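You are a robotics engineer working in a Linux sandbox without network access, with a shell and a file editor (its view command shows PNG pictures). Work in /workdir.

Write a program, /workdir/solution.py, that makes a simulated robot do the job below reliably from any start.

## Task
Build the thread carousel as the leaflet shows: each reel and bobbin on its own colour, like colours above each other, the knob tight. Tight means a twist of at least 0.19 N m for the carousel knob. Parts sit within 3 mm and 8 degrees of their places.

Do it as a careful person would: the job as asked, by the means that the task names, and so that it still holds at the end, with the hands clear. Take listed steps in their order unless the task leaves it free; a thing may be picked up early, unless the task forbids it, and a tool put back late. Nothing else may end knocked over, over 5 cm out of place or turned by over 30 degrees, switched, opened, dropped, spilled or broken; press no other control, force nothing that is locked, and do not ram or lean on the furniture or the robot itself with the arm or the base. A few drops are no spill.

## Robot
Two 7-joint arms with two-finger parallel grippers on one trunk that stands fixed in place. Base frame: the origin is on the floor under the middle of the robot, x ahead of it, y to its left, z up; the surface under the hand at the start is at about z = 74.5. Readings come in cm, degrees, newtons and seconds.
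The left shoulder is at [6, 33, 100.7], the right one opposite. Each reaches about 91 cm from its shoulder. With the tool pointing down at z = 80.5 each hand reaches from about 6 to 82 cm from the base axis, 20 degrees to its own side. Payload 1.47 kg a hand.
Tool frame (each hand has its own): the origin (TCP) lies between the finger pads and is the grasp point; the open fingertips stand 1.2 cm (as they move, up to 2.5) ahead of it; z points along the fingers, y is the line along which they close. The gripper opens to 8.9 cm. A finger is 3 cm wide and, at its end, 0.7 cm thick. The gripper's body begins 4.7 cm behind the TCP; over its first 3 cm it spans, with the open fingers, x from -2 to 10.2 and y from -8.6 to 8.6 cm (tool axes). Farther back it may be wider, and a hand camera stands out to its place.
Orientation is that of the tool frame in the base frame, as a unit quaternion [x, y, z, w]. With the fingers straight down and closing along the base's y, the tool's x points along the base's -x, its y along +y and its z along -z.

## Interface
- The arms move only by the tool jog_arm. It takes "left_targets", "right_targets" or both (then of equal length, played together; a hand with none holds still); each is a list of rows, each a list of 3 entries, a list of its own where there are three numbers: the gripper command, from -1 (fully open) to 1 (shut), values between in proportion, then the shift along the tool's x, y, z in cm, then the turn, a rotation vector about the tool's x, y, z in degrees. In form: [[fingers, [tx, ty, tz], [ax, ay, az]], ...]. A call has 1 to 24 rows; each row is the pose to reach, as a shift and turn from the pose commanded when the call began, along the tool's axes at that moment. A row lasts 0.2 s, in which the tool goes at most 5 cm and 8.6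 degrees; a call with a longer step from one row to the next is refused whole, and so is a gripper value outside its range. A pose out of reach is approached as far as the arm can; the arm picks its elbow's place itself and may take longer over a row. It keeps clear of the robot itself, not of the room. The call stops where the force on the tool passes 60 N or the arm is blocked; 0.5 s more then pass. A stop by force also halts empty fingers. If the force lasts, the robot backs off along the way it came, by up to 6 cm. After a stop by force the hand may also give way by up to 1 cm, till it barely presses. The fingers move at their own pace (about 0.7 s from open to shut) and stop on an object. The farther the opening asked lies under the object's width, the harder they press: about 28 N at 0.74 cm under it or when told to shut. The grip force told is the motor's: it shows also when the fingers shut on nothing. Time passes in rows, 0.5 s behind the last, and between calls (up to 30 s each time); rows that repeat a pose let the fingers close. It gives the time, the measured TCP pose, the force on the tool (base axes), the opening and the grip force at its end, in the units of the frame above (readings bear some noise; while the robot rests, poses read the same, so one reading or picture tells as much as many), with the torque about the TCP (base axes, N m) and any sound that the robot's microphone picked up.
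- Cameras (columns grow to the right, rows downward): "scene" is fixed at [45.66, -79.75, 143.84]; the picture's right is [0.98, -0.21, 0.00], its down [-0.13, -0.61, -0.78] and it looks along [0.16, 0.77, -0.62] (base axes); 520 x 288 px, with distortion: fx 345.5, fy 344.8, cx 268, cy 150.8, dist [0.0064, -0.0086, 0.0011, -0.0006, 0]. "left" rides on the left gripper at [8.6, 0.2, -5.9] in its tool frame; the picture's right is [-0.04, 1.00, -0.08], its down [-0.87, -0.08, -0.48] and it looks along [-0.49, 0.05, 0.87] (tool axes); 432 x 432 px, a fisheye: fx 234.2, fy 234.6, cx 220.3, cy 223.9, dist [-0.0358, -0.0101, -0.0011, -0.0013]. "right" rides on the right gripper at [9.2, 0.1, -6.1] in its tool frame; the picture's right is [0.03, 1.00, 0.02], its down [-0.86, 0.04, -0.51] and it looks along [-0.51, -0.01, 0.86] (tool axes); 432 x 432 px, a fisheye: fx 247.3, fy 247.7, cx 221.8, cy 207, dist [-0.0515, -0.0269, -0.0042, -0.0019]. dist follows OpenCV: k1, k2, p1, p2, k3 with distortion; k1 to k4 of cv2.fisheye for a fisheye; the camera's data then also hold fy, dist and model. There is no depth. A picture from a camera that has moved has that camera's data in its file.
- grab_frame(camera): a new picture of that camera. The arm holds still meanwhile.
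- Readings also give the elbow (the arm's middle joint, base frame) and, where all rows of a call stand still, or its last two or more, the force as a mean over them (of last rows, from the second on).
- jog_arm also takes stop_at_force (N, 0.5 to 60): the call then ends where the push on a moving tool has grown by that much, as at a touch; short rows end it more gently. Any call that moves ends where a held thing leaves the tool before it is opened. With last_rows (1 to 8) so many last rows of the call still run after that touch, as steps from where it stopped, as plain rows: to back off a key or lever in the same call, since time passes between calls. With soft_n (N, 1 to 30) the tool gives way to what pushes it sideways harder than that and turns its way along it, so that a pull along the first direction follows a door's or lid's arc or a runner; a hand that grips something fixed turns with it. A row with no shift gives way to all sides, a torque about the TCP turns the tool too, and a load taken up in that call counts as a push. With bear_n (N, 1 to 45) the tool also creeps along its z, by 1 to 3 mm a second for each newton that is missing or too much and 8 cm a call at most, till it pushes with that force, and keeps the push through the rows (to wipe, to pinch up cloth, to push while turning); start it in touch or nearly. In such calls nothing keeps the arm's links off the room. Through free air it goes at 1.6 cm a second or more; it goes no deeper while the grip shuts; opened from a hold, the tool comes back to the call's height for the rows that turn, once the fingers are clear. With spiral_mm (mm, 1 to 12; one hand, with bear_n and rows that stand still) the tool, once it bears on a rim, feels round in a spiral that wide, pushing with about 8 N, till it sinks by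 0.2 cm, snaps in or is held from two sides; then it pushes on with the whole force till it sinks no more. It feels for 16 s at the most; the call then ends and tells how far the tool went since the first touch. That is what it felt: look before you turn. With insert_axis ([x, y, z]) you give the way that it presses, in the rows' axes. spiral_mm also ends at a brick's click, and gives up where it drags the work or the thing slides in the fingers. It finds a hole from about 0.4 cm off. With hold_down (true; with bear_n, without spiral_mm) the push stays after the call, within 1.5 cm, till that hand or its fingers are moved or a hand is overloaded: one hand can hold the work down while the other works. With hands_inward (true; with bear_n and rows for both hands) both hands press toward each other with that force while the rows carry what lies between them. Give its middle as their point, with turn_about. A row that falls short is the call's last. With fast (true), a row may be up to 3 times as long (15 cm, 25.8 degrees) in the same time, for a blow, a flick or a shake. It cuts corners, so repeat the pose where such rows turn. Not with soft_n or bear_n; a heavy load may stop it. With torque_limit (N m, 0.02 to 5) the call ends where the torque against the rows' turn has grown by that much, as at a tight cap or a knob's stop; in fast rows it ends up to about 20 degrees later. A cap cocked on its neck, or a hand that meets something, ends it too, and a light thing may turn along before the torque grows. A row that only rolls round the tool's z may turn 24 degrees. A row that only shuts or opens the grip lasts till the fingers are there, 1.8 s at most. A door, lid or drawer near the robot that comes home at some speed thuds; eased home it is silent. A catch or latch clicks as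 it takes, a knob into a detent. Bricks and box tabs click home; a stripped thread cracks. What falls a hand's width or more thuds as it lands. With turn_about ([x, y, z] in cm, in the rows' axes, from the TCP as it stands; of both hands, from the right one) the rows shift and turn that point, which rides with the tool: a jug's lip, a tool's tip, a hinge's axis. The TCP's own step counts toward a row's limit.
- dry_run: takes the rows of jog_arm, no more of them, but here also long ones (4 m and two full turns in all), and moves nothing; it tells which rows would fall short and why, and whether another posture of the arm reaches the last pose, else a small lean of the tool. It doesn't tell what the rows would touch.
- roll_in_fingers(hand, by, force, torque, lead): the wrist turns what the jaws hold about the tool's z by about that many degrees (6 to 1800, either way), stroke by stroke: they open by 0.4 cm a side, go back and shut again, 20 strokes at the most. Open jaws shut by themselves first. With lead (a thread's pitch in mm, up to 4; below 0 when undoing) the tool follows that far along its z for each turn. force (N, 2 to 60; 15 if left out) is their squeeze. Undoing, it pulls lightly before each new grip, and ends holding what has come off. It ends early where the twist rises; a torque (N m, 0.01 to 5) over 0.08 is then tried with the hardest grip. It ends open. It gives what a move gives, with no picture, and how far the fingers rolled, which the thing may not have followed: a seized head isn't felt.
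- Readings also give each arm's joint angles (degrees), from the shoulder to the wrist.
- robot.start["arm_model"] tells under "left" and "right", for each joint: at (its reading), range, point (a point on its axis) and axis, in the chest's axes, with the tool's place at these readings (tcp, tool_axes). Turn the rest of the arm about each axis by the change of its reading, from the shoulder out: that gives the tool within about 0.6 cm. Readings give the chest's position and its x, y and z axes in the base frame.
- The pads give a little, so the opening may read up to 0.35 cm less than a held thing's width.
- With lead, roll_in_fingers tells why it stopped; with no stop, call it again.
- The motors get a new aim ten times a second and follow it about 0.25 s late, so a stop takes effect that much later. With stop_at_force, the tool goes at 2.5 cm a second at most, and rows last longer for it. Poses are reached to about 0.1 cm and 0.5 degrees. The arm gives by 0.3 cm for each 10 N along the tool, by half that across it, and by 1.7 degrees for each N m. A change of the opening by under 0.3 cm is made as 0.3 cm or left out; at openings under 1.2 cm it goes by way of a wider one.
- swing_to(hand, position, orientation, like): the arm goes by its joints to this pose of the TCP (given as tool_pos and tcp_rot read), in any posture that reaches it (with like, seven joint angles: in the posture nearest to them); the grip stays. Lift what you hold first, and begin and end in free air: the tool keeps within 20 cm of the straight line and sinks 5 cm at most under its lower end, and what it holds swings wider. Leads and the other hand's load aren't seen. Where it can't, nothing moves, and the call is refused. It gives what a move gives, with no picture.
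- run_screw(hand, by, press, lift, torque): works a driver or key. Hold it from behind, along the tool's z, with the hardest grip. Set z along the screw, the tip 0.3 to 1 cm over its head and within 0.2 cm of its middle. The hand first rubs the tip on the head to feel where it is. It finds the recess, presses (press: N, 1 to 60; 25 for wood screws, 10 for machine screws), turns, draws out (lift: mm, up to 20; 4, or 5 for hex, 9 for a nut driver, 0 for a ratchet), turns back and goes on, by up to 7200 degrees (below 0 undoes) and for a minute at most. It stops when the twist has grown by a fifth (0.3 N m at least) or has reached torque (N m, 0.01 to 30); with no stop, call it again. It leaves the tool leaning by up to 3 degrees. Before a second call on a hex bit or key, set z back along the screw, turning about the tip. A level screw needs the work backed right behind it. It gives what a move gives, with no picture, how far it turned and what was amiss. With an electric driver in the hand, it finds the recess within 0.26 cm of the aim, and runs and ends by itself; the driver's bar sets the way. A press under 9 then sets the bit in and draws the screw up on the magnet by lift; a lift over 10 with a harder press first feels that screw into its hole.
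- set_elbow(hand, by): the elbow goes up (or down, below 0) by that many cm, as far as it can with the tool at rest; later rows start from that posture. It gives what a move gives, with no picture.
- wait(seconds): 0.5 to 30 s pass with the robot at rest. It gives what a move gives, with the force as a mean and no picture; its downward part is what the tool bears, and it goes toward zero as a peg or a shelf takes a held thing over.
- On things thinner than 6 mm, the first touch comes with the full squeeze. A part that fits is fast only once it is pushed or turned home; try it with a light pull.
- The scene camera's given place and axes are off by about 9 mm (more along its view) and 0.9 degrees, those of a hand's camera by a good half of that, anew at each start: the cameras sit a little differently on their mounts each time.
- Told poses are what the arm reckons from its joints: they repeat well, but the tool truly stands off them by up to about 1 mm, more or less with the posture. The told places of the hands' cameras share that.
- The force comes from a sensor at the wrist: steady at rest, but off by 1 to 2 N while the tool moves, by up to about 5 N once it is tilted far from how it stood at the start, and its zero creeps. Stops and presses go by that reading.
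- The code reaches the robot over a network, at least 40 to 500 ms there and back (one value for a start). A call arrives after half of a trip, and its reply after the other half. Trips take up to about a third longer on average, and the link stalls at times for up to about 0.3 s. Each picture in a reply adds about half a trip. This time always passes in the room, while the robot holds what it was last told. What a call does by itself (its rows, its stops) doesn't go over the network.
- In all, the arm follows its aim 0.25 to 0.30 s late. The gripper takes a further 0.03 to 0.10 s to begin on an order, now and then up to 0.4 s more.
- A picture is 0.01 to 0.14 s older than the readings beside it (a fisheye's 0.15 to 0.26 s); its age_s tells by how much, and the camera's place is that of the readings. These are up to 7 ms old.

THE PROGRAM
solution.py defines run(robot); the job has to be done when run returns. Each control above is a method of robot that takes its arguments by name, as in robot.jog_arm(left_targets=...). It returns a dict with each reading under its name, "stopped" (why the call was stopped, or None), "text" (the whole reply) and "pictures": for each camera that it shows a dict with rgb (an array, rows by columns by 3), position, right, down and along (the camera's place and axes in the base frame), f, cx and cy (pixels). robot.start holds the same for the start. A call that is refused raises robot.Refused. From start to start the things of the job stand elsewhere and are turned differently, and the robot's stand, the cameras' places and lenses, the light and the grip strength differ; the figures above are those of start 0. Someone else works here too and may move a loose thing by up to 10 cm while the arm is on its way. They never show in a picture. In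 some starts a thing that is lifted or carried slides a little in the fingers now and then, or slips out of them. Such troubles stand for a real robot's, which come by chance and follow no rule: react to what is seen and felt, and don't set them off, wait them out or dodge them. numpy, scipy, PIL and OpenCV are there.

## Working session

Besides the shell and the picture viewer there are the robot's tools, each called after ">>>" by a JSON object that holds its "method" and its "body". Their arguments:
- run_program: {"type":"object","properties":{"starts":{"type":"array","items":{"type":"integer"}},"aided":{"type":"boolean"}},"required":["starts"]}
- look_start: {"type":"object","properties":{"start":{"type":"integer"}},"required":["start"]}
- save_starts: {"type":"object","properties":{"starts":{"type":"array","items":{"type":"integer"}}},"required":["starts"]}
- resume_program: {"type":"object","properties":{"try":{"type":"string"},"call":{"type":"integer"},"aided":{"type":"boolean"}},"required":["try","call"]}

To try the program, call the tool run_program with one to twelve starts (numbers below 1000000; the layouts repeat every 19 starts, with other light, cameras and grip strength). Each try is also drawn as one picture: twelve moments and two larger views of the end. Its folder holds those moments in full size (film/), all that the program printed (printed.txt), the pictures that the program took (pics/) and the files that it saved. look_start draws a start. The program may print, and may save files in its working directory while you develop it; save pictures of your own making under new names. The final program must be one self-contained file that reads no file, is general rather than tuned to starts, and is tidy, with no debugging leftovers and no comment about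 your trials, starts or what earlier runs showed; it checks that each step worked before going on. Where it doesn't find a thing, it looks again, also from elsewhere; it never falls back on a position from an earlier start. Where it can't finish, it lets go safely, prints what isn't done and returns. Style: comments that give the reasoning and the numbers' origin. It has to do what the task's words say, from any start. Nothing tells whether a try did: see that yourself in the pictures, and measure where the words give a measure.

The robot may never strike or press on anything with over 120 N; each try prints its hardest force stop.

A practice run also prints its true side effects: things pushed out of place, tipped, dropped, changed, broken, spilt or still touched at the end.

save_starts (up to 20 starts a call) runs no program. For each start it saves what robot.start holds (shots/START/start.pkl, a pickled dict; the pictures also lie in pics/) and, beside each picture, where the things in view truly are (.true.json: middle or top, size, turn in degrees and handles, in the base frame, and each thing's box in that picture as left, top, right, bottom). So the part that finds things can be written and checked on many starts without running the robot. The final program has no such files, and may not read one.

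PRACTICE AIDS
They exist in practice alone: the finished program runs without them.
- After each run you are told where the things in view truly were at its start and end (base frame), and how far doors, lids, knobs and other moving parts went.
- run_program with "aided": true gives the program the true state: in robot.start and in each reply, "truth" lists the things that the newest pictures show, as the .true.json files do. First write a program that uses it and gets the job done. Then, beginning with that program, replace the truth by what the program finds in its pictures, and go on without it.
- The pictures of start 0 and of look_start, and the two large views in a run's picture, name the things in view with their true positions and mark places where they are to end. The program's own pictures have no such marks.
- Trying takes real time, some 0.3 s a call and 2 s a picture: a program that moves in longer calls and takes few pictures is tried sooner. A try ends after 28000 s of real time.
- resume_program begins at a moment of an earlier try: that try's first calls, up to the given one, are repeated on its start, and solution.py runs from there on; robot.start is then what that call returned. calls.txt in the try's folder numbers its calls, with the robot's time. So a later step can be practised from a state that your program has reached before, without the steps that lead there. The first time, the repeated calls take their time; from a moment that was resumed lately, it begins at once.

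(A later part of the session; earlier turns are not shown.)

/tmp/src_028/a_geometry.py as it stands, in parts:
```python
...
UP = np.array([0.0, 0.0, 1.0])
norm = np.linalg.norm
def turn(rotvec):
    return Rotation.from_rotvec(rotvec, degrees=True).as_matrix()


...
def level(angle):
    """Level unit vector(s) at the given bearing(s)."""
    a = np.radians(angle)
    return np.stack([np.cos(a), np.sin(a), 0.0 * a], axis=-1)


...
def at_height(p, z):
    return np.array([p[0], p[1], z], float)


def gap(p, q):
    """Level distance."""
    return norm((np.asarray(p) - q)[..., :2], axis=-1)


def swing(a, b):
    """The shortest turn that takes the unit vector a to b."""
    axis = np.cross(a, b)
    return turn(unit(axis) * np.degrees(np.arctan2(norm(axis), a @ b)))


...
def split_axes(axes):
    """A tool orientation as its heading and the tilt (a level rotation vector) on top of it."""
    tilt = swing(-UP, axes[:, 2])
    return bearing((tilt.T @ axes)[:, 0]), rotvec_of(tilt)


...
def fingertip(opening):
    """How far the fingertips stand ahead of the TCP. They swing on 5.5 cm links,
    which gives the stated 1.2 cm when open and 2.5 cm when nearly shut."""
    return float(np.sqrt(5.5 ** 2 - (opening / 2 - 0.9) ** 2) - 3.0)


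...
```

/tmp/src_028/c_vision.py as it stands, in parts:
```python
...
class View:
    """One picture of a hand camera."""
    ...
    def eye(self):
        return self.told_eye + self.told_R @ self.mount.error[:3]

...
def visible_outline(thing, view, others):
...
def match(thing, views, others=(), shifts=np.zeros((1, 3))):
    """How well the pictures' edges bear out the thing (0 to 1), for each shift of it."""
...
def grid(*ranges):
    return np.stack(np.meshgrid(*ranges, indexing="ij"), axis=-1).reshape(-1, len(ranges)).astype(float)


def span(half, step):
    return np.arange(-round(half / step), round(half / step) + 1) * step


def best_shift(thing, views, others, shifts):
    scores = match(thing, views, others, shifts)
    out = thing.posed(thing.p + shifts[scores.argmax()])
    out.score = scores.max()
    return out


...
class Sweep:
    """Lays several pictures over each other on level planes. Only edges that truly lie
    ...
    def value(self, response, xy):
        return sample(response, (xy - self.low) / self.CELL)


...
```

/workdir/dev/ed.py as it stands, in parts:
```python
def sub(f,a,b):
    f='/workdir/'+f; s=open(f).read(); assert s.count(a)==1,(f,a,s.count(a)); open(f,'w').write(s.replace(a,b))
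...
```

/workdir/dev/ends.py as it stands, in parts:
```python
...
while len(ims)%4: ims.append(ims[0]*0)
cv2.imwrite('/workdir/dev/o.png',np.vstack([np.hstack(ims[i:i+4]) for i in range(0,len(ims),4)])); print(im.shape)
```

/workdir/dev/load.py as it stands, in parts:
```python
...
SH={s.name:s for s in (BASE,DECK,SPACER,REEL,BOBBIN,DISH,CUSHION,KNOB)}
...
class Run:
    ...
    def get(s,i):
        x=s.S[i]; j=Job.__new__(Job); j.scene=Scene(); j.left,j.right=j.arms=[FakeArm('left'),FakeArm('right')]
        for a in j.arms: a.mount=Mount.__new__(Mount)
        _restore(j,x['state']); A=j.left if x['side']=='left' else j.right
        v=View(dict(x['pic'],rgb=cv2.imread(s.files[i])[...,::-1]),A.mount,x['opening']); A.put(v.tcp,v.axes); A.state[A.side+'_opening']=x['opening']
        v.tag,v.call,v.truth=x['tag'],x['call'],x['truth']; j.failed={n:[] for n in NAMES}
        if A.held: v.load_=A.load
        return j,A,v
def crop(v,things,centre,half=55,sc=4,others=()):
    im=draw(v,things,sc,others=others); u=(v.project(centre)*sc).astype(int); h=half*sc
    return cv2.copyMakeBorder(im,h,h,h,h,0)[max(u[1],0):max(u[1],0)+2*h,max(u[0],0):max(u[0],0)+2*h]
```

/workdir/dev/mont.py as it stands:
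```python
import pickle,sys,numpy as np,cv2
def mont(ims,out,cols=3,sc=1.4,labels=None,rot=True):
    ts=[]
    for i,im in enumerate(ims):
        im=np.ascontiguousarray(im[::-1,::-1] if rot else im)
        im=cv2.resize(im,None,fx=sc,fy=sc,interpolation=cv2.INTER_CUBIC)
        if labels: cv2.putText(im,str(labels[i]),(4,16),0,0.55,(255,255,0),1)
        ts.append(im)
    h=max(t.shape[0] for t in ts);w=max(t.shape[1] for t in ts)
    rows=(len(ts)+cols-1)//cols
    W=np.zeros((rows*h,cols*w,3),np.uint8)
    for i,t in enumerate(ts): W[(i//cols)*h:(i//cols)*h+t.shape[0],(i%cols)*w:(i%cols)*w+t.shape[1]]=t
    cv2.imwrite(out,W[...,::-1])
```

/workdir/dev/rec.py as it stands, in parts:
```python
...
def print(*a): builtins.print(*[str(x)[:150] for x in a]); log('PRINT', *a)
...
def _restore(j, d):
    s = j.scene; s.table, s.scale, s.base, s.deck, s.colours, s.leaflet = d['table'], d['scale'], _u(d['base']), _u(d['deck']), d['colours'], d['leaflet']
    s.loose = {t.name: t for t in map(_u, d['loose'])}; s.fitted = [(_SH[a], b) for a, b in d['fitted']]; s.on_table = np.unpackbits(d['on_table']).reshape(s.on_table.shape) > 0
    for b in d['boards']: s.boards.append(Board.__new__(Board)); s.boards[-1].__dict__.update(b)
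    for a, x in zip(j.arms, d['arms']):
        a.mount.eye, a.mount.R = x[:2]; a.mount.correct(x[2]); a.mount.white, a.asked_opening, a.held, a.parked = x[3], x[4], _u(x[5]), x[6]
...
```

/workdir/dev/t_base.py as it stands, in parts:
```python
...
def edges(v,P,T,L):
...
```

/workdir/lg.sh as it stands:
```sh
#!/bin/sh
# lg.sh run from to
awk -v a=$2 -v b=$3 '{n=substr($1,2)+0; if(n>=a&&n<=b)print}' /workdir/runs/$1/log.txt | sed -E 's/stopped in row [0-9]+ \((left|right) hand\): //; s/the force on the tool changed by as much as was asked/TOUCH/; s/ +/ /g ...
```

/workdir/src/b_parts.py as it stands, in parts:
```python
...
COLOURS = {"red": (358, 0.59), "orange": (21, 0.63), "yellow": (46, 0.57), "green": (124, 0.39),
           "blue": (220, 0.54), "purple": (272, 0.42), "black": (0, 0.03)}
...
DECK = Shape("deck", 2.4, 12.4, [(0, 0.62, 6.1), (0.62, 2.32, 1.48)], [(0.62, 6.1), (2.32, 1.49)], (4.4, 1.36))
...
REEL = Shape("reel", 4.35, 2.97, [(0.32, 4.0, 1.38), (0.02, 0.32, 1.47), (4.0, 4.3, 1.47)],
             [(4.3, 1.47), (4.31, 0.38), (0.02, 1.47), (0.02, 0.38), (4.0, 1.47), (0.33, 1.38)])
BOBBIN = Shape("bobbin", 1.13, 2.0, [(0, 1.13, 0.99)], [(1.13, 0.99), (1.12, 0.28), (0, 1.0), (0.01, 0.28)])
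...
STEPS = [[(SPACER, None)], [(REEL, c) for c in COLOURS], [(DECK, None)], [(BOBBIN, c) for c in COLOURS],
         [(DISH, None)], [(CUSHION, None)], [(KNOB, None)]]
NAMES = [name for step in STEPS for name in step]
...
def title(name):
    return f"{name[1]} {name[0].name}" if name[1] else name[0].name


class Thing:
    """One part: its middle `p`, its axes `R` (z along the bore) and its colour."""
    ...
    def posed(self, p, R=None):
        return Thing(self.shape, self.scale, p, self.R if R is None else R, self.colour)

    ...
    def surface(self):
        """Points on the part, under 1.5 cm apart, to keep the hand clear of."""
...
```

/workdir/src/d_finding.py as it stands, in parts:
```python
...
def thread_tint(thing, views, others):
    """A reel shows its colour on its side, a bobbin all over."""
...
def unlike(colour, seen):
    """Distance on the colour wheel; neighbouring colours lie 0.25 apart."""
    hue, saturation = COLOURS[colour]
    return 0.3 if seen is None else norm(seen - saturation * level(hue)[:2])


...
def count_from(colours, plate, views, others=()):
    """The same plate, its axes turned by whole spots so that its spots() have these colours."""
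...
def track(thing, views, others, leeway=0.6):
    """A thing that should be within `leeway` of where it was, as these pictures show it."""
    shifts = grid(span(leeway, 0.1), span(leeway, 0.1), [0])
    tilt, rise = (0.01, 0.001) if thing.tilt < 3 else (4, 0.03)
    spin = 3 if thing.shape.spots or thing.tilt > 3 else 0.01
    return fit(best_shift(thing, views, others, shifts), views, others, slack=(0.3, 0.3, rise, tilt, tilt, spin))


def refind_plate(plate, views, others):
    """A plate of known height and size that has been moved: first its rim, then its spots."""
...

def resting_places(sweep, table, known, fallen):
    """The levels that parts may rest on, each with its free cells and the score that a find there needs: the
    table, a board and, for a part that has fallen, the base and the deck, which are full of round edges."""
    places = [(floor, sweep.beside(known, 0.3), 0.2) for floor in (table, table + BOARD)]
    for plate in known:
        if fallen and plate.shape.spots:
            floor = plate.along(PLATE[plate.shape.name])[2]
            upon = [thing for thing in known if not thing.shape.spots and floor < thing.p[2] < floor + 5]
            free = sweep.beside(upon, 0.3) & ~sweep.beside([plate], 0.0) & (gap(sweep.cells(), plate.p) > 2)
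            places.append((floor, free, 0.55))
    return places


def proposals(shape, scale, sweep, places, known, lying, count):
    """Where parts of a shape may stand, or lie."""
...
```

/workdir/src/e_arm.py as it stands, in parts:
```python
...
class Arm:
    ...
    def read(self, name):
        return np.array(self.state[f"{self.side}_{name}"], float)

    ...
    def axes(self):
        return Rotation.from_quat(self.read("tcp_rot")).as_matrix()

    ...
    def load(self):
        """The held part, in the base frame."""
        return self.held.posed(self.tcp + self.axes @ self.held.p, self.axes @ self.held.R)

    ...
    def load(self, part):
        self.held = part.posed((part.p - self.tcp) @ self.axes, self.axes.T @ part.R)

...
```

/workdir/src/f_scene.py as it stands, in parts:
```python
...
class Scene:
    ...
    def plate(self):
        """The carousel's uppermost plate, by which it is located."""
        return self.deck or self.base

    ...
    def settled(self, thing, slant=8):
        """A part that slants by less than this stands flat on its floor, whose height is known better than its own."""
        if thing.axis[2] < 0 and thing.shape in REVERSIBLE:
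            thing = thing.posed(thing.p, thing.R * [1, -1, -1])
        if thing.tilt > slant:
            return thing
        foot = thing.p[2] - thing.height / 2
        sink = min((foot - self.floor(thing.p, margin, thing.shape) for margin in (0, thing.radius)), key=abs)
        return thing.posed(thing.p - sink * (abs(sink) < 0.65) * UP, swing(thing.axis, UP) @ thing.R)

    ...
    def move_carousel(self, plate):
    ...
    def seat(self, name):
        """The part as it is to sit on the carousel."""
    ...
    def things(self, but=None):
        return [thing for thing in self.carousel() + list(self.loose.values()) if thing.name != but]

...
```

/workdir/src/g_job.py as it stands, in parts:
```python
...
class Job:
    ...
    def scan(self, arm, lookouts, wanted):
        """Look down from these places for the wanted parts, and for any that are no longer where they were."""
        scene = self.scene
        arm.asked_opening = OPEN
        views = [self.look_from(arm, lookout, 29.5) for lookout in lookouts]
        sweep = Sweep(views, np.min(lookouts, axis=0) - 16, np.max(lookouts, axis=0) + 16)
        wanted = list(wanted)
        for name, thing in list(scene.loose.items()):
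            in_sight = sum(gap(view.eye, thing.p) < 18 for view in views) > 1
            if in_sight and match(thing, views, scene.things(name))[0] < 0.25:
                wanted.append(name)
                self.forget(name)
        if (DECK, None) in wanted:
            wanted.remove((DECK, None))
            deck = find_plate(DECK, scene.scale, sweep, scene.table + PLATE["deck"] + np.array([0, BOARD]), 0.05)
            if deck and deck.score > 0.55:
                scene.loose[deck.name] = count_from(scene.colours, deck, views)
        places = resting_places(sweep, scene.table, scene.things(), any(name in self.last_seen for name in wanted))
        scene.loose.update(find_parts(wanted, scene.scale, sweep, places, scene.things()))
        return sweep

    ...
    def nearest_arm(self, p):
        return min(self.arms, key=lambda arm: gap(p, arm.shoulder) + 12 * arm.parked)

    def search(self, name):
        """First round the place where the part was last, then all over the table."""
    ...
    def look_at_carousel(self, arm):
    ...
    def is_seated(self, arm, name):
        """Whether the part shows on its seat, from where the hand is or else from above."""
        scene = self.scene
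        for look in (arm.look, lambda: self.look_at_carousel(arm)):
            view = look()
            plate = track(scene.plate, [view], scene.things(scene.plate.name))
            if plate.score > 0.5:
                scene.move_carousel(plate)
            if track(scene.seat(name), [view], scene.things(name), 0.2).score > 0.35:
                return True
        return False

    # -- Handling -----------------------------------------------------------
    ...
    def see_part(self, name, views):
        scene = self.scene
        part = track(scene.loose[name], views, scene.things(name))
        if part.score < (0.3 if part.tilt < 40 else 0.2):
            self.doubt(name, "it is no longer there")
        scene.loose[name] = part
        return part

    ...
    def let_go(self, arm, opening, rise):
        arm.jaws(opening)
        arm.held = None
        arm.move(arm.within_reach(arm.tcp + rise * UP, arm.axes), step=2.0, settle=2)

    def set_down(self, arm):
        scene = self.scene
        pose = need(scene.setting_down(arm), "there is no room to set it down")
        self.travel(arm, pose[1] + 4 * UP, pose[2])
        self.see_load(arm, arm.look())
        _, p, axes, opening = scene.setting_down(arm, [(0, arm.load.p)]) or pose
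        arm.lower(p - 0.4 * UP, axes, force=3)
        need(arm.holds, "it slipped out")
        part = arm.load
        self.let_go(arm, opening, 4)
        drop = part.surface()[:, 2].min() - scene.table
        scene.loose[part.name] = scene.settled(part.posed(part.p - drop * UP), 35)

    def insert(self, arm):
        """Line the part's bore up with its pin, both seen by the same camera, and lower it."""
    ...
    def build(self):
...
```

```bash
cd /workdir && cat > dev/f5003.py <<'E'
exec(open('/workdir/dev/load.py').read())
import json
R=Run('031_start5003'); j,A,v=R.get(len(R.S)-1); S=j.scene
def V(n,opening,side='left'):
    f=f'/workdir/runs/030_start5003/pics/{n}_{side}'
    return View(dict(json.load(open(f+'.json')),rgb=cv2.imread(f+'.png')[...,::-1]),getattr(j,side).mount,opening)
E
cat > dev/t.py <<'E'
exec(open('/workdir/dev/f5003.py').read())
v393=V(393,1.9); print('set down', v393.tcp, split_axes(v393.axes), norm(split_axes(v393.axes)[1]), S.table)
a,b=V(401,3.8),V(403,3.8)
t=Thing(BOBBIN,S.scale,at_height(a.tcp,S.table+0.57))
ims=[]
for vs in ([a],[b],[a,b]):
    s=track(t,vs,()); print('stand',s.score,s.p)
    L=max((track(t.posed(at_height(t.p,S.table+t.radius),swing(UP,level(w))),vs,(),1.0) for w in range(0,180,15)),key=lambda t:t.score); print('lying',L.score,L.p,L.axis)
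    ims+=[crop(vs[-1],[s],s.p,40,4),crop(vs[-1],[L],s.p,40,4)]
for n in (408,410):
    v=V(n,1.9); h=t.posed(v.tcp+v.axes@[0,0,fingertip(2)-.8+.57]); s=best_shift(h,[v],(),grid(span(.4,.05),span(.4,.05),[0])); print('load',s.score)
v=V(415,2.7); d=refind_plate(S.deck,[v],()); d=count_from(S.colours,d,[v]); S.move_carousel(d); S.fitted=S.fitted[:-3]
n=(BOBBIN,'orange'); s=track(S.seat(n),[v],S.things(n),0.2); print('seat',d.score,s.score,s.p-S.seat(n).p); ims.append(crop(v,[s],s.p,40,4))
for k in (422,425):
    v=V(k,5.2); d=track(S.deck,[v],S.things(S.deck.name)); S.move_carousel(d)
    print(k,d.score,[(c,round(float(track(S.seat((BOBBIN,c)),[v],S.things((BOBBIN,c)),0.2).score),2)) for c in COLOURS])
cv2.imwrite('dev/o.png',np.hstack(ims[:4]+ims[-1:])[...,::-1])
E
python dev/t.py
```

```text
set down [49.49 41.04 81.52] (40.49441285343965, array([ 36.39, -42.68,   0.  ])) 56.08555422890911 74.52874801012305
stand 0.44755547589033473 [51.33 42.89 75.1 ]
lying 0.9019729188090889 [51.52 43.02 75.52] [ 0.95  0.3  -0.01]
stand 0.33329106406415776 [51.04 42.68 75.1 ]
lying 0.76005073429719 [51.5  42.99 75.51] [0.96 0.29 0.01]
stand 0.3113293781094718 [51.1  42.79 75.1 ]
lying 0.8272839413349474 [51.52 43.01 75.53] [ 0.95  0.3  -0.01]
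load 0.2986953659702177
load 0.3786596851892365
seat 0.6869648796776258 0.41066388445245894 [-0.06  0.05  0.  ]
422 0.8574152631154374 [('red', 0.44), ('orange', 0.17), ('yellow', 0.66), ('green', 0.34), ('blue', 0.62), ('purple', 0.44), ('black', 0.42)]
425 0.7461900019562835 [('red', 0.1), ('orange', 0.24), ('yellow', 0.75), ('green', 0.24), ('blue', 0.63), ('purple', 0.59), ('black', 0.48)]
```

```bash
cd /workdir && cat > dev/t.py <<'E'
exec(open('/workdir/dev/load.py').read())
import collections
D=collections.defaultdict(list)
for d in sorted(glob.glob('runs/02[2389]_*')+glob.glob('runs/031_*')):
    if d.endswith('023_start55') or not os.path.exists(d+'/shots.pkl'): continue
    R=Run(d.split('/')[1])
    for i,x in enumerate(R.S):
        st=x.get('state')
        if st and x['tag'].startswith('look_from') and st['fitted'] and gap(np.array(x['pic']['position']),st['base'][2])<13:
            j,A,v=R.get(i); S=j.scene
            p=track(S.plate,[v],S.things(S.plate.name))
            if p.score>.5: S.move_carousel(p)
            for n in NAMES:
                if (n[0] is BOBBIN and S.deck) or (n[0] is REEL and not S.deck) or n==S.fitted[-1]:
                    D[n[0].name,n in S.fitted].append((round(float(track(S.seat(n),[v],S.things(n),0.2).score),2),d[14:],n[1]))
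for k in sorted(D):
    v=sorted(D[k],key=lambda x:x[0]); print(k,len(v),np.percentile([x[0] for x in v],[0,5,50,95,100]).round(2),v[:4] if k[1] else v[-4:])
E
python dev/t.py
```

```text
('bobbin', False) 19 [0.23 0.23 0.31 0.4  0.41] [(0.35, '58', 'black'), (0.39, '58', 'red'), (0.4, '55', 'yellow'), (0.41, '49', 'green')]
('bobbin', True) 23 [0.   0.1  0.69 0.76 0.78] [(0.0, '2409', 'purple'), (0.09, '55', 'blue'), (0.14, '55', 'green'), (0.16, '2409', 'green')]
('reel', False) 42 [-0.04  0.01  0.12  0.38  0.45] [(0.37, '5003', 'orange'), (0.38, '5003', 'black'), (0.42, '5003', 'red'), (0.45, '5003', 'red')]
('reel', True) 7 [0.56 0.58 0.67 0.74 0.74] [(0.56, '58', 'purple'), (0.64, '2103', 'purple'), (0.64, '2715', 'red'), (0.67, '58', 'black')]
('spacer', True) 4 [0.8  0.81 0.84 0.88 0.88] [(0.8, '5003', None), (0.84, '2001', None), (0.85, '5003', None), (0.88, '5003', None)]
```

```bash
cd /workdir && nproc && cat > dev/t.py <<'E'
exec(open('/workdir/dev/load.py').read())
import collections, multiprocessing as mp
cv2.setNumThreads(1)
def one(d):
    R=Run(d.split('/')[1]); out=[]
    for i,x in enumerate(R.S):
        st=x.get('state')
        if not st or not st['base']: continue
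        kind='above' if x['tag'].startswith('look_from') and st['fitted'] and gap(np.array(x['pic']['position']),st['base'][2])<16 else 'close' if x['tag'].startswith('is_seated') else None
        if not kind: continue
        j,A,v=R.get(i); S=j.scene
        p=track(S.plate,[v],S.things(S.plate.name))
        if p.score<=.5: continue
        S.move_carousel(p); own=None
        if kind=='close':
            nx=next((y['state']['fitted'] for y in R.S[i+1:i+2]),[])
            if len(nx)<=len(st['fitted']): continue
            own=(SH[nx[-1][0]],nx[-1][1])
            if own[0] is DECK: S.deck=S.seat(own)
            S.fitted.append(own)
        for n in NAMES:
            if (n[0] is BOBBIN and S.deck) or (n[0] is REEL and not S.deck) or n==S.fitted[-1]:
                s=S.seat(n); P,_,w=visible_outline(s,v,S.things(n))
                if len(P)<.3*w and n!=own: continue
                t=track(s,[v],S.things(n),0.2)
                out.append(dict(run=d[5:],i=i,kind='own' if n==own else kind,shape=n[0].name,colour=n[1],on=n in S.fitted,score=float(t.score),vis=len(P)/w,off=gap(t.p,s.p),slant=np.degrees(np.arctan2(gap(v.eye,s.p),v.eye[2]-s.p[2]))))
    return out
ds=[d for d in sorted(glob.glob('runs/02[389]_*')+glob.glob('runs/031_*')) if not d.endswith('023_start55')]
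X=sum(mp.Pool(4).map(one,ds),[]); pickle.dump(X,open('dev/seats.pkl','wb'))
D=collections.defaultdict(list)
for x in X: D[x['shape'],x['kind'],x['on']].append(x)
for k in sorted(D):
    v=D[k]; print(k,len(v),np.percentile([x['score'] for x in v],[0,1,5,50,95,99,100]).round(2),'off',np.percentile([x['off'] for x in v],[5,50,95,100]).round(2),'vis',np.percentile([x['vis'] for x in v],[0,50]).round(2))
E
time python dev/t.py
```

```text
2
('bobbin', 'above', False) 30 [0.17 0.18 0.2  0.29 0.39 0.4  0.41] off [0.25 0.3  0.52 0.6 ] vis [0.31 0.52]
('bobbin', 'above', True) 29 [0.52 0.53 0.55 0.69 0.75 0.77 0.78] off [0.02 0.05 0.14 0.19] vis [0.31 0.52]
('bobbin', 'close', False) 239 [-0.1  -0.08 -0.03  0.08  0.21  0.26  0.29] off [0.15 0.32 0.48 0.68] vis [0.3  0.47]
('bobbin', 'close', True) 678 [0.25 0.39 0.47 0.71 0.83 0.88 0.94] off [0.01 0.05 0.11 0.35] vis [0.3  0.52]
('bobbin', 'own', True) 223 [0.49 0.5  0.56 0.72 0.81 0.83 0.93] off [0.01 0.04 0.09 0.15] vis [0.51 0.52]
('cushion', 'own', True) 32 [0.44 0.44 0.46 0.58 0.67 0.67 0.68] off [0.07 0.15 0.21 0.25] vis [0.81 0.83]
('deck', 'above', True) 1 [0.91 0.91 0.91 0.91 0.91 0.91 0.91] off [0. 0. 0. 0.] vis [0.94 0.94]
('dish', 'own', True) 32 [0.54 0.54 0.55 0.61 0.76 0.78 0.78] off [0.01 0.07 0.13 0.13] vis [0.78 0.87]
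('reel', 'above', False) 74 [-0.04 -0.03  0.01  0.09  0.36  0.43  0.45] off [0.18 0.4  0.53 0.64] vis [0.33 0.83]
('reel', 'above', True) 14 [0.56 0.57 0.58 0.67 0.75 0.76 0.76] off [0.03 0.08 0.1  0.11] vis [0.58 0.83]
('reel', 'close', False) 765 [-0.09 -0.04 -0.01  0.04  0.13  0.27  0.85] off [0.12 0.29 0.45 0.67] vis [0.3  0.78]
('reel', 'close', True) 551 [0.38 0.42 0.51 0.65 0.75 0.81 0.87] off [0.02 0.07 0.14 0.3 ] vis [0.3  0.73]
('reel', 'own', True) 224 [0.49 0.5  0.55 0.65 0.74 0.77 0.79] off [0.02 0.05 0.09 0.11] vis [0.83 0.84]
('spacer', 'above', True) 8 [0.68 0.68 0.69 0.82 0.87 0.88 0.88] off [0.02 0.05 0.08 0.1 ] vis [0.68 0.7 ]
('spacer', 'own', True) 32 [0.66 0.67 0.68 0.81 0.87 0.89 0.89] off [0.02 0.06 0.12 0.19] vis [0.68 0.7 ]
real	0m40.846s
user	1m18.614s
sys	0m0.738s
```

```bash
cd /workdir && python - <<'E'
import pickle,collections,numpy as np
X=pickle.load(open('dev/seats.pkl','rb')); D=collections.defaultdict(list)
for x in X: D[x['shape'],x['kind'],x['on']].append((round(x['score']-.5*x['off'],2),x['run'],x['i']))
for k in sorted(D):
    v=sorted(D[k]); print(k,np.percentile([x[0] for x in v],[0,5,50,95,99,100]).round(2), [(float(a),b) for a,b,c in v[:3]] if k[1]=='own' else '')
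E
cat dev/ed.py; python - <<'E'
exec(open('/workdir/dev/ed.py').read())
f='/workdir/src/g_job.py'; s=open(f).read()
def rep(a,b):
    global s
    assert s.count(a)==1,a
    s=s.replace(a,b)
rep('''        """Whether the part shows on its seat, from where the hand is or else from above."""
        scene = self.scene
''','''        """Whether the part shows on its seat: clearly from where the hand is or from above, or fairly from both."""
        scene, marks = self.scene, []
''')
rep('''            if track(scene.seat(name), [view], scene.things(name), 0.2).score > 0.35:
                return True
        return False
''','''            seen = track(scene.seat(name), [view], scene.things(name), 0.2)
            # A bare spot with its peg passes for a part too, but only for one that sits off the middle.
            marks.append(seen.score - 0.5 * gap(seen.p, scene.seat(name).p))
            if marks[-1] > 0.45:
                return True
        return np.mean(marks) > 0.32
''')
rep('''        if part.score < (0.3 if part.tilt < 40 else 0.2):
''','''        # A part that has toppled on the spot still matches in places, so a middling match earns one fresh search.
        if part.score < (0.2 if part.tilt > 40 else 0.3 if name in self.last_seen else 0.4):
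''')
rep('''        self.let_go(arm, opening, 4)
        drop = part.surface()[:, 2].min() - scene.table
        scene.loose[part.name] = scene.settled(part.posed(part.p - drop * UP), 35)
''','''        self.let_go(arm, opening, 4)
        # Having dropped the last bit, it may not have landed as meant.
        self.last_seen[part.name] = part.p
        self.search(part.name)
''')
open(f,'w').write(s)
E
grep -n "settled(" src/*.py
```

```text
('bobbin', 'above', False) [-0.05 -0.01  0.12  0.24  0.25  0.26] 
('bobbin', 'above', True) [0.45 0.49 0.66 0.72 0.76 0.77] 
('bobbin', 'close', False) [-0.26 -0.21 -0.07  0.04  0.08  0.1 ] 
('bobbin', 'close', True) [0.14 0.43 0.68 0.81 0.85 0.9 ] 
('bobbin', 'own', True) [0.47 0.54 0.7  0.79 0.81 0.92] [(0.47, '028_start56'), (0.47, '028_start62'), (0.47, '029_start2817')]
('cushion', 'own', True) [0.33 0.39 0.48 0.61 0.65 0.66] [(0.33, '028_start58'), (0.37, '029_start2205'), (0.4, '028_start66')]
('deck', 'above', True) [0.91 0.91 0.91 0.91 0.91 0.91] 
('dish', 'own', True) [0.47 0.5  0.57 0.74 0.77 0.78] [(0.47, '028_start57'), (0.48, '028_start62'), (0.51, '029_start3021')]
('reel', 'above', False) [-0.26 -0.21 -0.11  0.16  0.29  0.39] 
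('reel', 'above', True) [0.53 0.54 0.63 0.72 0.73 0.73] 
('reel', 'close', False) [-0.31 -0.2  -0.1   0.02  0.11  0.68] 
('reel', 'close', True) [0.27 0.46 0.61 0.72 0.79 0.86] 
('reel', 'own', True) [0.47 0.53 0.62 0.72 0.75 0.76] [(0.47, '028_start62'), (0.47, '029_start2919'), (0.48, '028_start57')]
('spacer', 'above', True) [0.66 0.67 0.78 0.85 0.86 0.86] 
('spacer', 'own', True) [0.62 0.65 0.79 0.83 0.85 0.86] [(0.62, '029_start2919'), (0.64, '028_start57'), (0.65, '023_start53')]
def sub(f,a,b):
    f='/workdir/'+f; s=open(f).read(); assert s.count(a)==1,(f,a,s.count(a)); open(f,'w').write(s.replace(a,b))
def between(f,a,b,new):
    f='/workdir/'+f; s=open(f).read(); i=s.index(a); k=s.index(b,i+1) if b else len(s); open(f,'w').write(s[:i]+new+s[k:])
src/f_scene.py:32:    def settled(self, thing, slant=8):
src/g_job.py:268:        part = self.scene.settled(self.scene.loose[name])
src/g_job.py:288:        part = scene.loose[name] = scene.settled(scene.loose[name])
```

```bash
cd /workdir && python - <<'E'
import pickle
print([(x['run'],x['i'],x['colour'],round(x['score'],2),round(x['off'],2)) for x in pickle.load(open('dev/seats.pkl','rb')) if not x['on'] and x['score']-.5*x['off']>.27])
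exec(open('/workdir/dev/ed.py').read())
sub('src/g_job.py','''            # A bare spot with its peg passes for a part too, but only for one that sits off the middle.
''','''            # A bare spot with its peg can pass for a reel or bobbin, but only for a faint one off the middle.
''')
sub('src/g_job.py','''            if marks[-1] > 0.45:
''','''            if marks[-1] > 0.45 or (not seen.colour and seen.score > 0.35):
''')
sub('src/f_scene.py','''    def settled(self, thing, slant=8):
        """A part that slants by less than this stands flat on its floor, whose height is known better than its own."""''','''    def settled(self, thing):
        """A part that hardly slants stands flat on its floor, whose height is known better than its own."""''')
sub('src/f_scene.py','thing.tilt > slant','thing.tilt > 8')
E
cat > dev/r3.py <<'E'

def resumed(robot):
    robot.start['pictures'] = {s: robot.grab_frame(camera=s)['pictures'][s] for s in ('left', 'right')}
    job = Job(robot); S = job.scene; t = robot.start['time']
    st = pickle.load(open('/workdir/runs/031_start5003/states.pkl', 'rb'))
    _restore(job, [s for s in st.values() if len(s['fitted']) == 16][0])
    n = (BOBBIN, 'orange'); S.fitted.remove(n); A = job.left; A.parked = False; job.right.parked = True; A.held = None; A.asked_opening = A.opening
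    S.move_carousel(S.deck.posed(S.deck.p + [-0.4, -0.3, 0], turn(2 * UP) @ S.deck.R))
    if t < 790:
        job.last_seen[n] = np.array([51.2, 42.7, 75.1]); job.search(n)
    else:
        job.last_seen[n] = S.seat(n).p; print('seated', job.is_seated(A, n))
    del STEPS[4:]
    try: job.build()
    except Trouble as e: print('Stopped', e)
    job.look_at_carousel(job.nearest_arm(S.base.p)); print([title(n) for n in NAMES if n not in S.fitted])
E
./mk.sh dev/r3.py
```

```text
[('023_start50', 56, 'yellow', 0.85, np.float64(0.38)), ('028_start59', 41, 'green', 0.83, np.float64(0.36)), ('029_start2919', 36, 'purple', 0.54, np.float64(0.52)), ('029_start2919', 51, 'green', 0.82, np.float64(0.27)), ('031_start5003', 45, 'red', 0.45, np.float64(0.13))]
```

>>> {"method": "resume_program", "body": {"try": "030_start5003", "call": 367, "aided": true}}

```text
start 5003: the program ran to its end; ended at 2187 s after 683 calls; force stops 0; side effects: none; picture: runs/032_start5003/film.png
truly, at the start (base frame, cm): carousel base middle [61.4, -7.8, 82.1], turned 98.0 degrees; red cotton reel middle [75.5, 16.3, 77.5], turned 43.0 degrees; red machine bobbin middle [52.8, 19.8, 75.9], turned 56.0 degrees; green cotton reel middle [65.5, 30.4, 77.5], turned 66.0 degrees; green machine bobbin middle [54.8, 29.6, 75.9], turned 3.0 degrees; yellow cotton reel middle [50.7, 14.3, 76.8], turned 53.0 degrees; yellow machine bobbin middle [54.6, 15.2, 75.9], turned -82.0 degrees; blue cotton reel middle [60.3, 18.7, 77.5], turned 62.0 degrees; blue machine bobbin middle [61.6, 27.0, 75.9], turned -140.0 degrees; orange cotton reel middle [66.1, 17.5, 77.5], turned -42.0 degrees; orange machine bobbin middle [58.1, 10.6, 75.9], turned 84.0 degrees; purple cotton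 reel middle [64.6, 22.8, 77.5], turned -56.0 degrees; purple machine bobbin middle [60.9, 30.4, 75.9], turned -56.0 degrees; black cotton reel middle [72.9, 33.7, 77.5], turned 118.0 degrees; black machine bobbin middle [68.9, 28.8, 75.9], turned -35.0 degrees; wooden spacer middle [79.3, 21.1, 78.3], turned 118.0 degrees
truly, at the end (base frame, cm): carousel base middle [46.0, -2.2, 82.1], turned 92.0 degrees; red cotton reel middle [51.6, -2.1, 78.3], turned -50.0 degrees; red machine bobbin middle [50.4, -1.9, 84.9], turned 6.0 degrees; green cotton reel middle [49.4, 2.3, 78.3], turned -123.0 degrees; green machine bobbin middle [48.5, 1.4, 84.9], turned -121.0 degrees; yellow cotton reel middle [44.6, 3.2, 78.3], turned 109.0 degrees; yellow machine bobbin middle [44.7, 2.0, 84.9], turned -73.0 degrees; blue cotton reel middle [40.9, 0.0, 78.3], turned -174.0 degrees; blue machine bobbin middle [41.9, -0.6, 84.9], turned 122.0 degrees; orange cotton reel middle [41.1, -4.9, 78.3], turned -28.0 degrees; orange machine bobbin middle [42.7, -3.9, 85.3], turned -47.0 degrees; purple cotton reel middle [45.0, -7.8, 78.3], turned -96.0 degrees; purple machine bobbin middle [45.3, -6.7, 84.9], turned 146.0 degrees; black cotton reel middle [49.7, -6.4, 78.3], turned 162.0 degrees; black machine bobbin middle [49.0, -5.5, 84.9], turned -72.0 degrees; wooden spacer middle [46.0, -2.3, 79.9], turned 120.0 degrees
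seated False
The orange bobbin: it was not found
The orange bobbin: it was not found
The orange bobbin: it was not found
The orange bobbin: it was not found
The orange bobbin: it was not found
The orange bobbin: it was not found
The orange bobbin: it was not found
The orange bobbin: it was not found
The orange bobbin: it was not found
The orange bobbin: it was not found
The orange bobbin: it was not found
The orange bobbin: it was not found
The orange bobbin: it was not found
The orange bobbin: it was not found
Stopped the orange bobbin could not be fitted
['orange bobbin', 'dish', 'cushion', 'knob']
real 1289 cpu 258
```

>>> {"method": "resume_program", "body": {"try": "030_start5003", "call": 350, "aided": true}}

```text
start 5003: the program ran to its end; ended at 869 s after 48 calls; force stops 0; side effects: none; picture: runs/033_start5003/film.png
truly, at the start (base frame, cm): carousel base middle [61.4, -7.8, 82.1], turned 98.0 degrees; red cotton reel middle [75.5, 16.3, 77.5], turned 43.0 degrees; red machine bobbin middle [52.8, 19.8, 75.9], turned 56.0 degrees; green cotton reel middle [65.5, 30.4, 77.5], turned 66.0 degrees; green machine bobbin middle [54.8, 29.6, 75.9], turned 3.0 degrees; yellow cotton reel middle [50.7, 14.3, 76.8], turned 53.0 degrees; yellow machine bobbin middle [54.6, 15.2, 75.9], turned -82.0 degrees; blue cotton reel middle [60.3, 18.7, 77.5], turned 62.0 degrees; blue machine bobbin middle [61.6, 27.0, 75.9], turned -140.0 degrees; orange cotton reel middle [66.1, 17.5, 77.5], turned -42.0 degrees; orange machine bobbin middle [58.1, 10.6, 75.9], turned 84.0 degrees; purple cotton reel middle [64.6, 22.8, 77.5], turned -56.0 degrees; purple machine bobbin middle [60.9, 30.4, 75.9], turned -56.0 degrees; black cotton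 reel middle [72.9, 33.7, 77.5], turned 118.0 degrees; black machine bobbin middle [68.9, 28.8, 75.9], turned -35.0 degrees; wooden spacer middle [79.3, 21.1, 78.3], turned 118.0 degrees
truly, at the end (base frame, cm): carousel base middle [46.0, -2.2, 82.1], turned 92.0 degrees; red cotton reel middle [51.6, -2.1, 78.3], turned -50.0 degrees; red machine bobbin middle [50.5, -2.0, 84.9], turned 4.0 degrees; green cotton reel middle [49.4, 2.3, 78.3], turned -123.0 degrees; green machine bobbin middle [48.7, 1.4, 84.9], turned -122.0 degrees; yellow cotton reel middle [44.6, 3.2, 78.3], turned 109.0 degrees; yellow machine bobbin middle [44.9, 2.0, 84.9], turned -74.0 degrees; blue cotton reel middle [40.9, 0.0, 78.3], turned -174.0 degrees; blue machine bobbin middle [42.0, -0.5, 84.9], turned 120.0 degrees; orange cotton reel middle [41.1, -4.9, 78.3], turned -28.0 degrees; orange machine bobbin middle [42.2, -4.3, 84.9], turned -5.0 degrees; purple cotton reel middle [45.0, -7.8, 78.3], turned -96.0 degrees; purple machine bobbin middle [45.3, -6.6, 84.9], turned 144.0 degrees; black cotton reel middle [49.7, -6.4, 78.3], turned 162.0 degrees; black machine bobbin middle [49.0, -5.5, 84.9], turned -73.0 degrees; wooden spacer middle [46.0, -2.3, 79.9], turned 120.0 degrees
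['dish', 'cushion', 'knob']
real 97 cpu 6
```

```bash
cd /workdir && ./lg.sh 032_start5003 367 380 | cut -c1-150; cat > dev/t.py <<'E'
exec(open('/workdir/dev/load.py').read())
R=Run('032_start5003'); print(len(R.S),len(R.files),R.files[0])
ims=[]
J=[R.get(i) for i in range(2,6)]; j=J[-1][0]; S=j.scene; V=[x[2] for x in J]
T=[t for t in R.S[3]['truth'] if 'orange machine' in t['name']][0]; print(T)
t=Thing(BOBBIN,S.scale,T['centre'])
L=max((track(t.posed(t.p,swing(UP,level(w))),V,S.things(),0.3) for w in range(0,180,15)),key=lambda t:t.score); print(L.score,L.p,L.axis,[round(float(match(L,[v],S.things())[0]),2) for v in V])
ims=[crop(v,[L],L.p,36,4,S.things()) for v in V]
lk=np.array([v.eye[:2] for v in V]); sw=Sweep(V,lk.min(0)-16,lk.max(0)+16)
pl=resting_places(sw,S.table,S.things(),True); print([(p[0],p[2],sw.value(p[1].astype(np.float32),L.p[:2])) for p in pl])
for lying in (0,1):
    for x in proposals(BOBBIN,S.scale,sw,[(a,b,0.2) for a,b,c in pl[2:]],S.things(),lying,4): print(lying,round(float(x.score),2),x.p,x.axis, unlike('orange',thread_tint(x,V,S.things())))
for r,i,c in (('023_start50',56,'yellow'),('028_start59',41,'green'),('029_start2919',51,'green'),('031_start5003',45,'red')):
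    j,A,v=Run(r).get(i); S=j.scene; n=(REEL,c); s=track(S.seat(n),[v],S.things(n),.2); ims.append(crop(v,[s],s.p,72,2,S.things(n)))
cv2.imwrite('dev/o.png',np.vstack([np.hstack(ims[:4]),np.hstack(ims[4:])])[...,::-1])
E
python dev/t.py
```

```text
[367] r look_from.travel [54.67 -42.89 94.07] h-12 l27 w8.89 F [0.4 -0.3 -0.3] 
[368] look 175 look_from<scan
[369] r look_from.travel [37.3 -38.57 95.82] h-10 l11 w8.89 F [0.4 -0.1 -0.6] 
[370] look 176 look_from<scan
[371] r look_from.travel [37.5 -24.04 95.7] h16 l13 w8.89 F [0.2 -0.1 -0.6] 
[372] look 177 look_from<scan
[373] r look_from.travel [54.6 -24.98 94.03] h10 l26 w8.89 F [0.1 -0.2 -0.8] 
[374] look 178 look_from<scan
[375] r look_from.travel [51.54 -8.42 93.93] h28 l29 w8.89 F [0.1 -0.2 -0.6] 
[376] look 179 look_from<scan
[376] found orange bobbin NOT
[377] r travel.park [30.17 -46.04 104.58] h-29 l0 w8.89 F [0.3 -0.1 -0.3] 
[378] l look_from.travel [71.62 12.17 93.78] h-18 l32 w8.89 F [-0.4 -0.1 0.5] 
[379] look 180 look_from<scan
[380] l look_from.travel [73.05 32.52 93.8] h-1 l32 w8.89 F [-0.3 0. 0.2] Tz -0.02 
325 325 /workdir/runs/032_start5003/pics/418_left.png
{'name': 'orange machine bobbin', 'centre': [42.7, -3.9, 85.3], 'size': [2.0, 2.0, 1.1], 'yaw': -47.0, 'tilt': 90, 'foot_top_z': [84.0, 86.6]}
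0.41139346046168307 [42.71 -3.9  85.26] [ 0.72  0.69 -0.02] [0.58, 0.25, 0.54, 0.19]
[(np.float64(74.52874801012305), 0.2, array(0., dtype=float32)), (np.float64(75.32874801012305), 0.2, array(0., dtype=float32)), (np.float64(76.10022759961515), 0.55, array(1., dtype=float32)), (np.float64(84.27262694571633), 0.55, array(1., dtype=float32))]
0 0.23 [42.3  -4.28 85.  ] [-0. -0.  1.] 0.021994250529939374
1 0.42 [42.71 -3.9  85.22] [ 0.73  0.69 -0.02] 0.025454350534167877
```

View /workdir/dev/o.png

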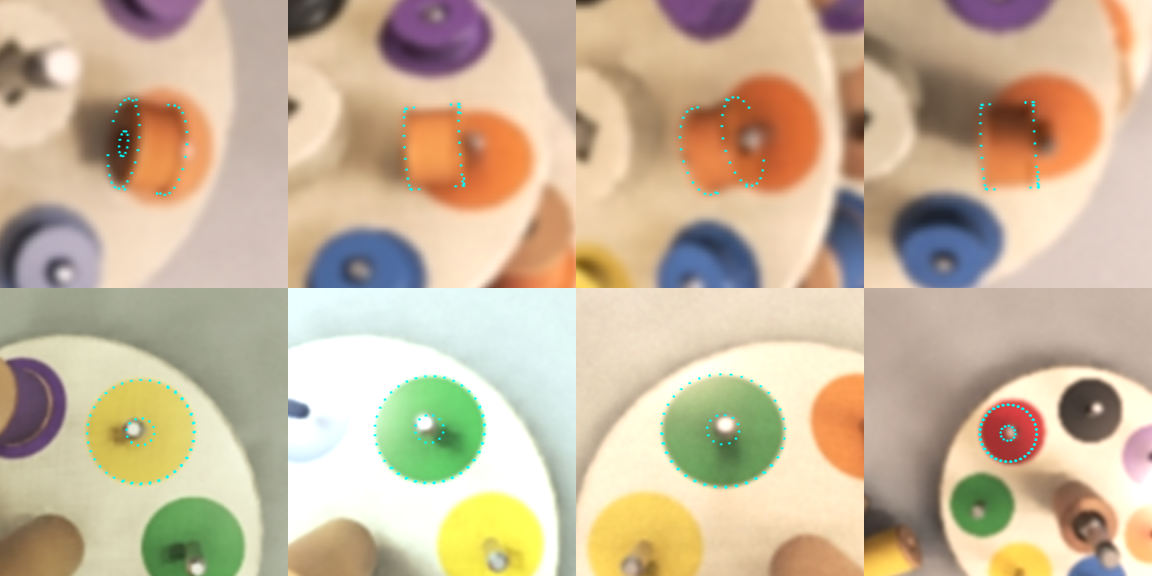

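```bash
cd /workdir && python - <<'E'
import pickle,numpy as np
X=pickle.load(open('dev/seats.pkl','rb'))
for lo,hi in ((0,3),(3,5),(5,8),(8,12),(12,20),(20,90)):
    print(lo,hi,{s:(len(v),round(max(v,default=0),2)) for s in ('reel','bobbin') for v in [[float(x['score']-.5*x['off']) for x in X if not x['on'] and x['shape']==s and lo<=x['slant']<hi]]})
print(min(x['slant'] for x in X if x['kind']=='own'))
exec(open('/workdir/dev/ed.py').read())
sub('src/d_finding.py','''def resting_places(sweep, table, known, fallen):
    """The levels that parts may rest on, each with its free cells and the score that a find there needs: the
    table, a board and, for a part that has fallen, the base and the deck, which are full of round edges."""
''','''def resting_places(sweep, table, known, on_plates):
    """The levels that parts may rest on, each with its free cells and the score that a find there needs:
    the table, a board and, if `on_plates` gives a score for them, the base and the deck."""
''')
sub('src/d_finding.py','if fallen and plate.shape.spots','if on_plates and plate.shape.spots')
sub('src/d_finding.py','places.append((floor, free, 0.55))','places.append((floor, free, on_plates))')
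sub('src/g_job.py','''        places = resting_places(sweep, scene.table, scene.things(), any(name in self.last_seen for name in wanted))
''','''        # What has fallen may lie on a plate. Those are full of round edges, so faint finds there come last.
        scores = [0.38 if name in self.lost else 0.55 for name in wanted if name in self.last_seen]
        places = resting_places(sweep, scene.table, scene.things(), min(scores, default=None))
''')
E
./mk.sh dev/r3.py
```

```text
0 3 {'reel': (1, 0.39), 'bobbin': (0, 0)}
3 5 {'reel': (1, 0.68), 'bobbin': (0, 0)}
5 8 {'reel': (5, 0.66), 'bobbin': (1, 0.23)}
8 12 {'reel': (24, 0.28), 'bobbin': (2, 0.18)}
12 20 {'reel': (66, 0.12), 'bobbin': (3, 0.26)}
20 90 {'reel': (742, 0.11), 'bobbin': (263, 0.22)}
24.266680484533072
```

>>> {"method": "resume_program", "body": {"try": "030_start5003", "call": 367, "aided": true}}

```text
start 5003: the program ran to its end; ended at 992 s after 95 calls; force stops 0; side effects: none; picture: runs/034_start5003/film.png
truly, at the start (base frame, cm): carousel base middle [61.4, -7.8, 82.1], turned 98.0 degrees; red cotton reel middle [75.5, 16.3, 77.5], turned 43.0 degrees; red machine bobbin middle [52.8, 19.8, 75.9], turned 56.0 degrees; green cotton reel middle [65.5, 30.4, 77.5], turned 66.0 degrees; green machine bobbin middle [54.8, 29.6, 75.9], turned 3.0 degrees; yellow cotton reel middle [50.7, 14.3, 76.8], turned 53.0 degrees; yellow machine bobbin middle [54.6, 15.2, 75.9], turned -82.0 degrees; blue cotton reel middle [60.3, 18.7, 77.5], turned 62.0 degrees; blue machine bobbin middle [61.6, 27.0, 75.9], turned -140.0 degrees; orange cotton reel middle [66.1, 17.5, 77.5], turned -42.0 degrees; orange machine bobbin middle [58.1, 10.6, 75.9], turned 84.0 degrees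; purple cotton reel middle [64.6, 22.8, 77.5], turned -56.0 degrees; purple machine bobbin middle [60.9, 30.4, 75.9], turned -56.0 degrees; black cotton reel middle [72.9, 33.7, 77.5], turned 118.0 degrees; black machine bobbin middle [68.9, 28.8, 75.9], turned -35.0 degrees; wooden spacer middle [79.3, 21.1, 78.3], turned 118.0 degrees
truly, at the end (base frame, cm): carousel base middle [46.0, -2.2, 82.1], turned 92.0 degrees; red cotton reel middle [51.6, -2.1, 78.3], turned -50.0 degrees; red machine bobbin middle [50.4, -1.8, 84.9], turned 6.0 degrees; green cotton reel middle [49.4, 2.3, 78.3], turned -123.0 degrees; green machine bobbin middle [48.5, 1.5, 84.9], turned -120.0 degrees; yellow cotton reel middle [44.6, 3.2, 78.3], turned 109.0 degrees; yellow machine bobbin middle [44.7, 2.0, 84.9], turned -72.0 degrees; blue cotton reel middle [40.9, 0.0, 78.3], turned -174.0 degrees; blue machine bobbin middle [41.9, -0.6, 84.9], turned 123.0 degrees; orange cotton reel middle [41.1, -4.9, 78.3], turned -28.0 degrees; orange machine bobbin middle [42.3, -4.5, 84.9], turned 157.0 degrees; purple cotton reel middle [45.0, -7.8, 78.3], turned -96.0 degrees; purple machine bobbin middle [45.4, -6.7, 84.9], turned 146.0 degrees; black cotton reel middle [49.7, -6.4, 78.3], turned 162.0 degrees; black machine bobbin middle [49.1, -5.4, 84.9], turned -71.0 degrees; wooden spacer middle [46.0, -2.3, 79.9], turned 120.0 degrees
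seated False
The orange bobbin: it was not found
['dish', 'cushion', 'knob']
real 205 cpu 24
```

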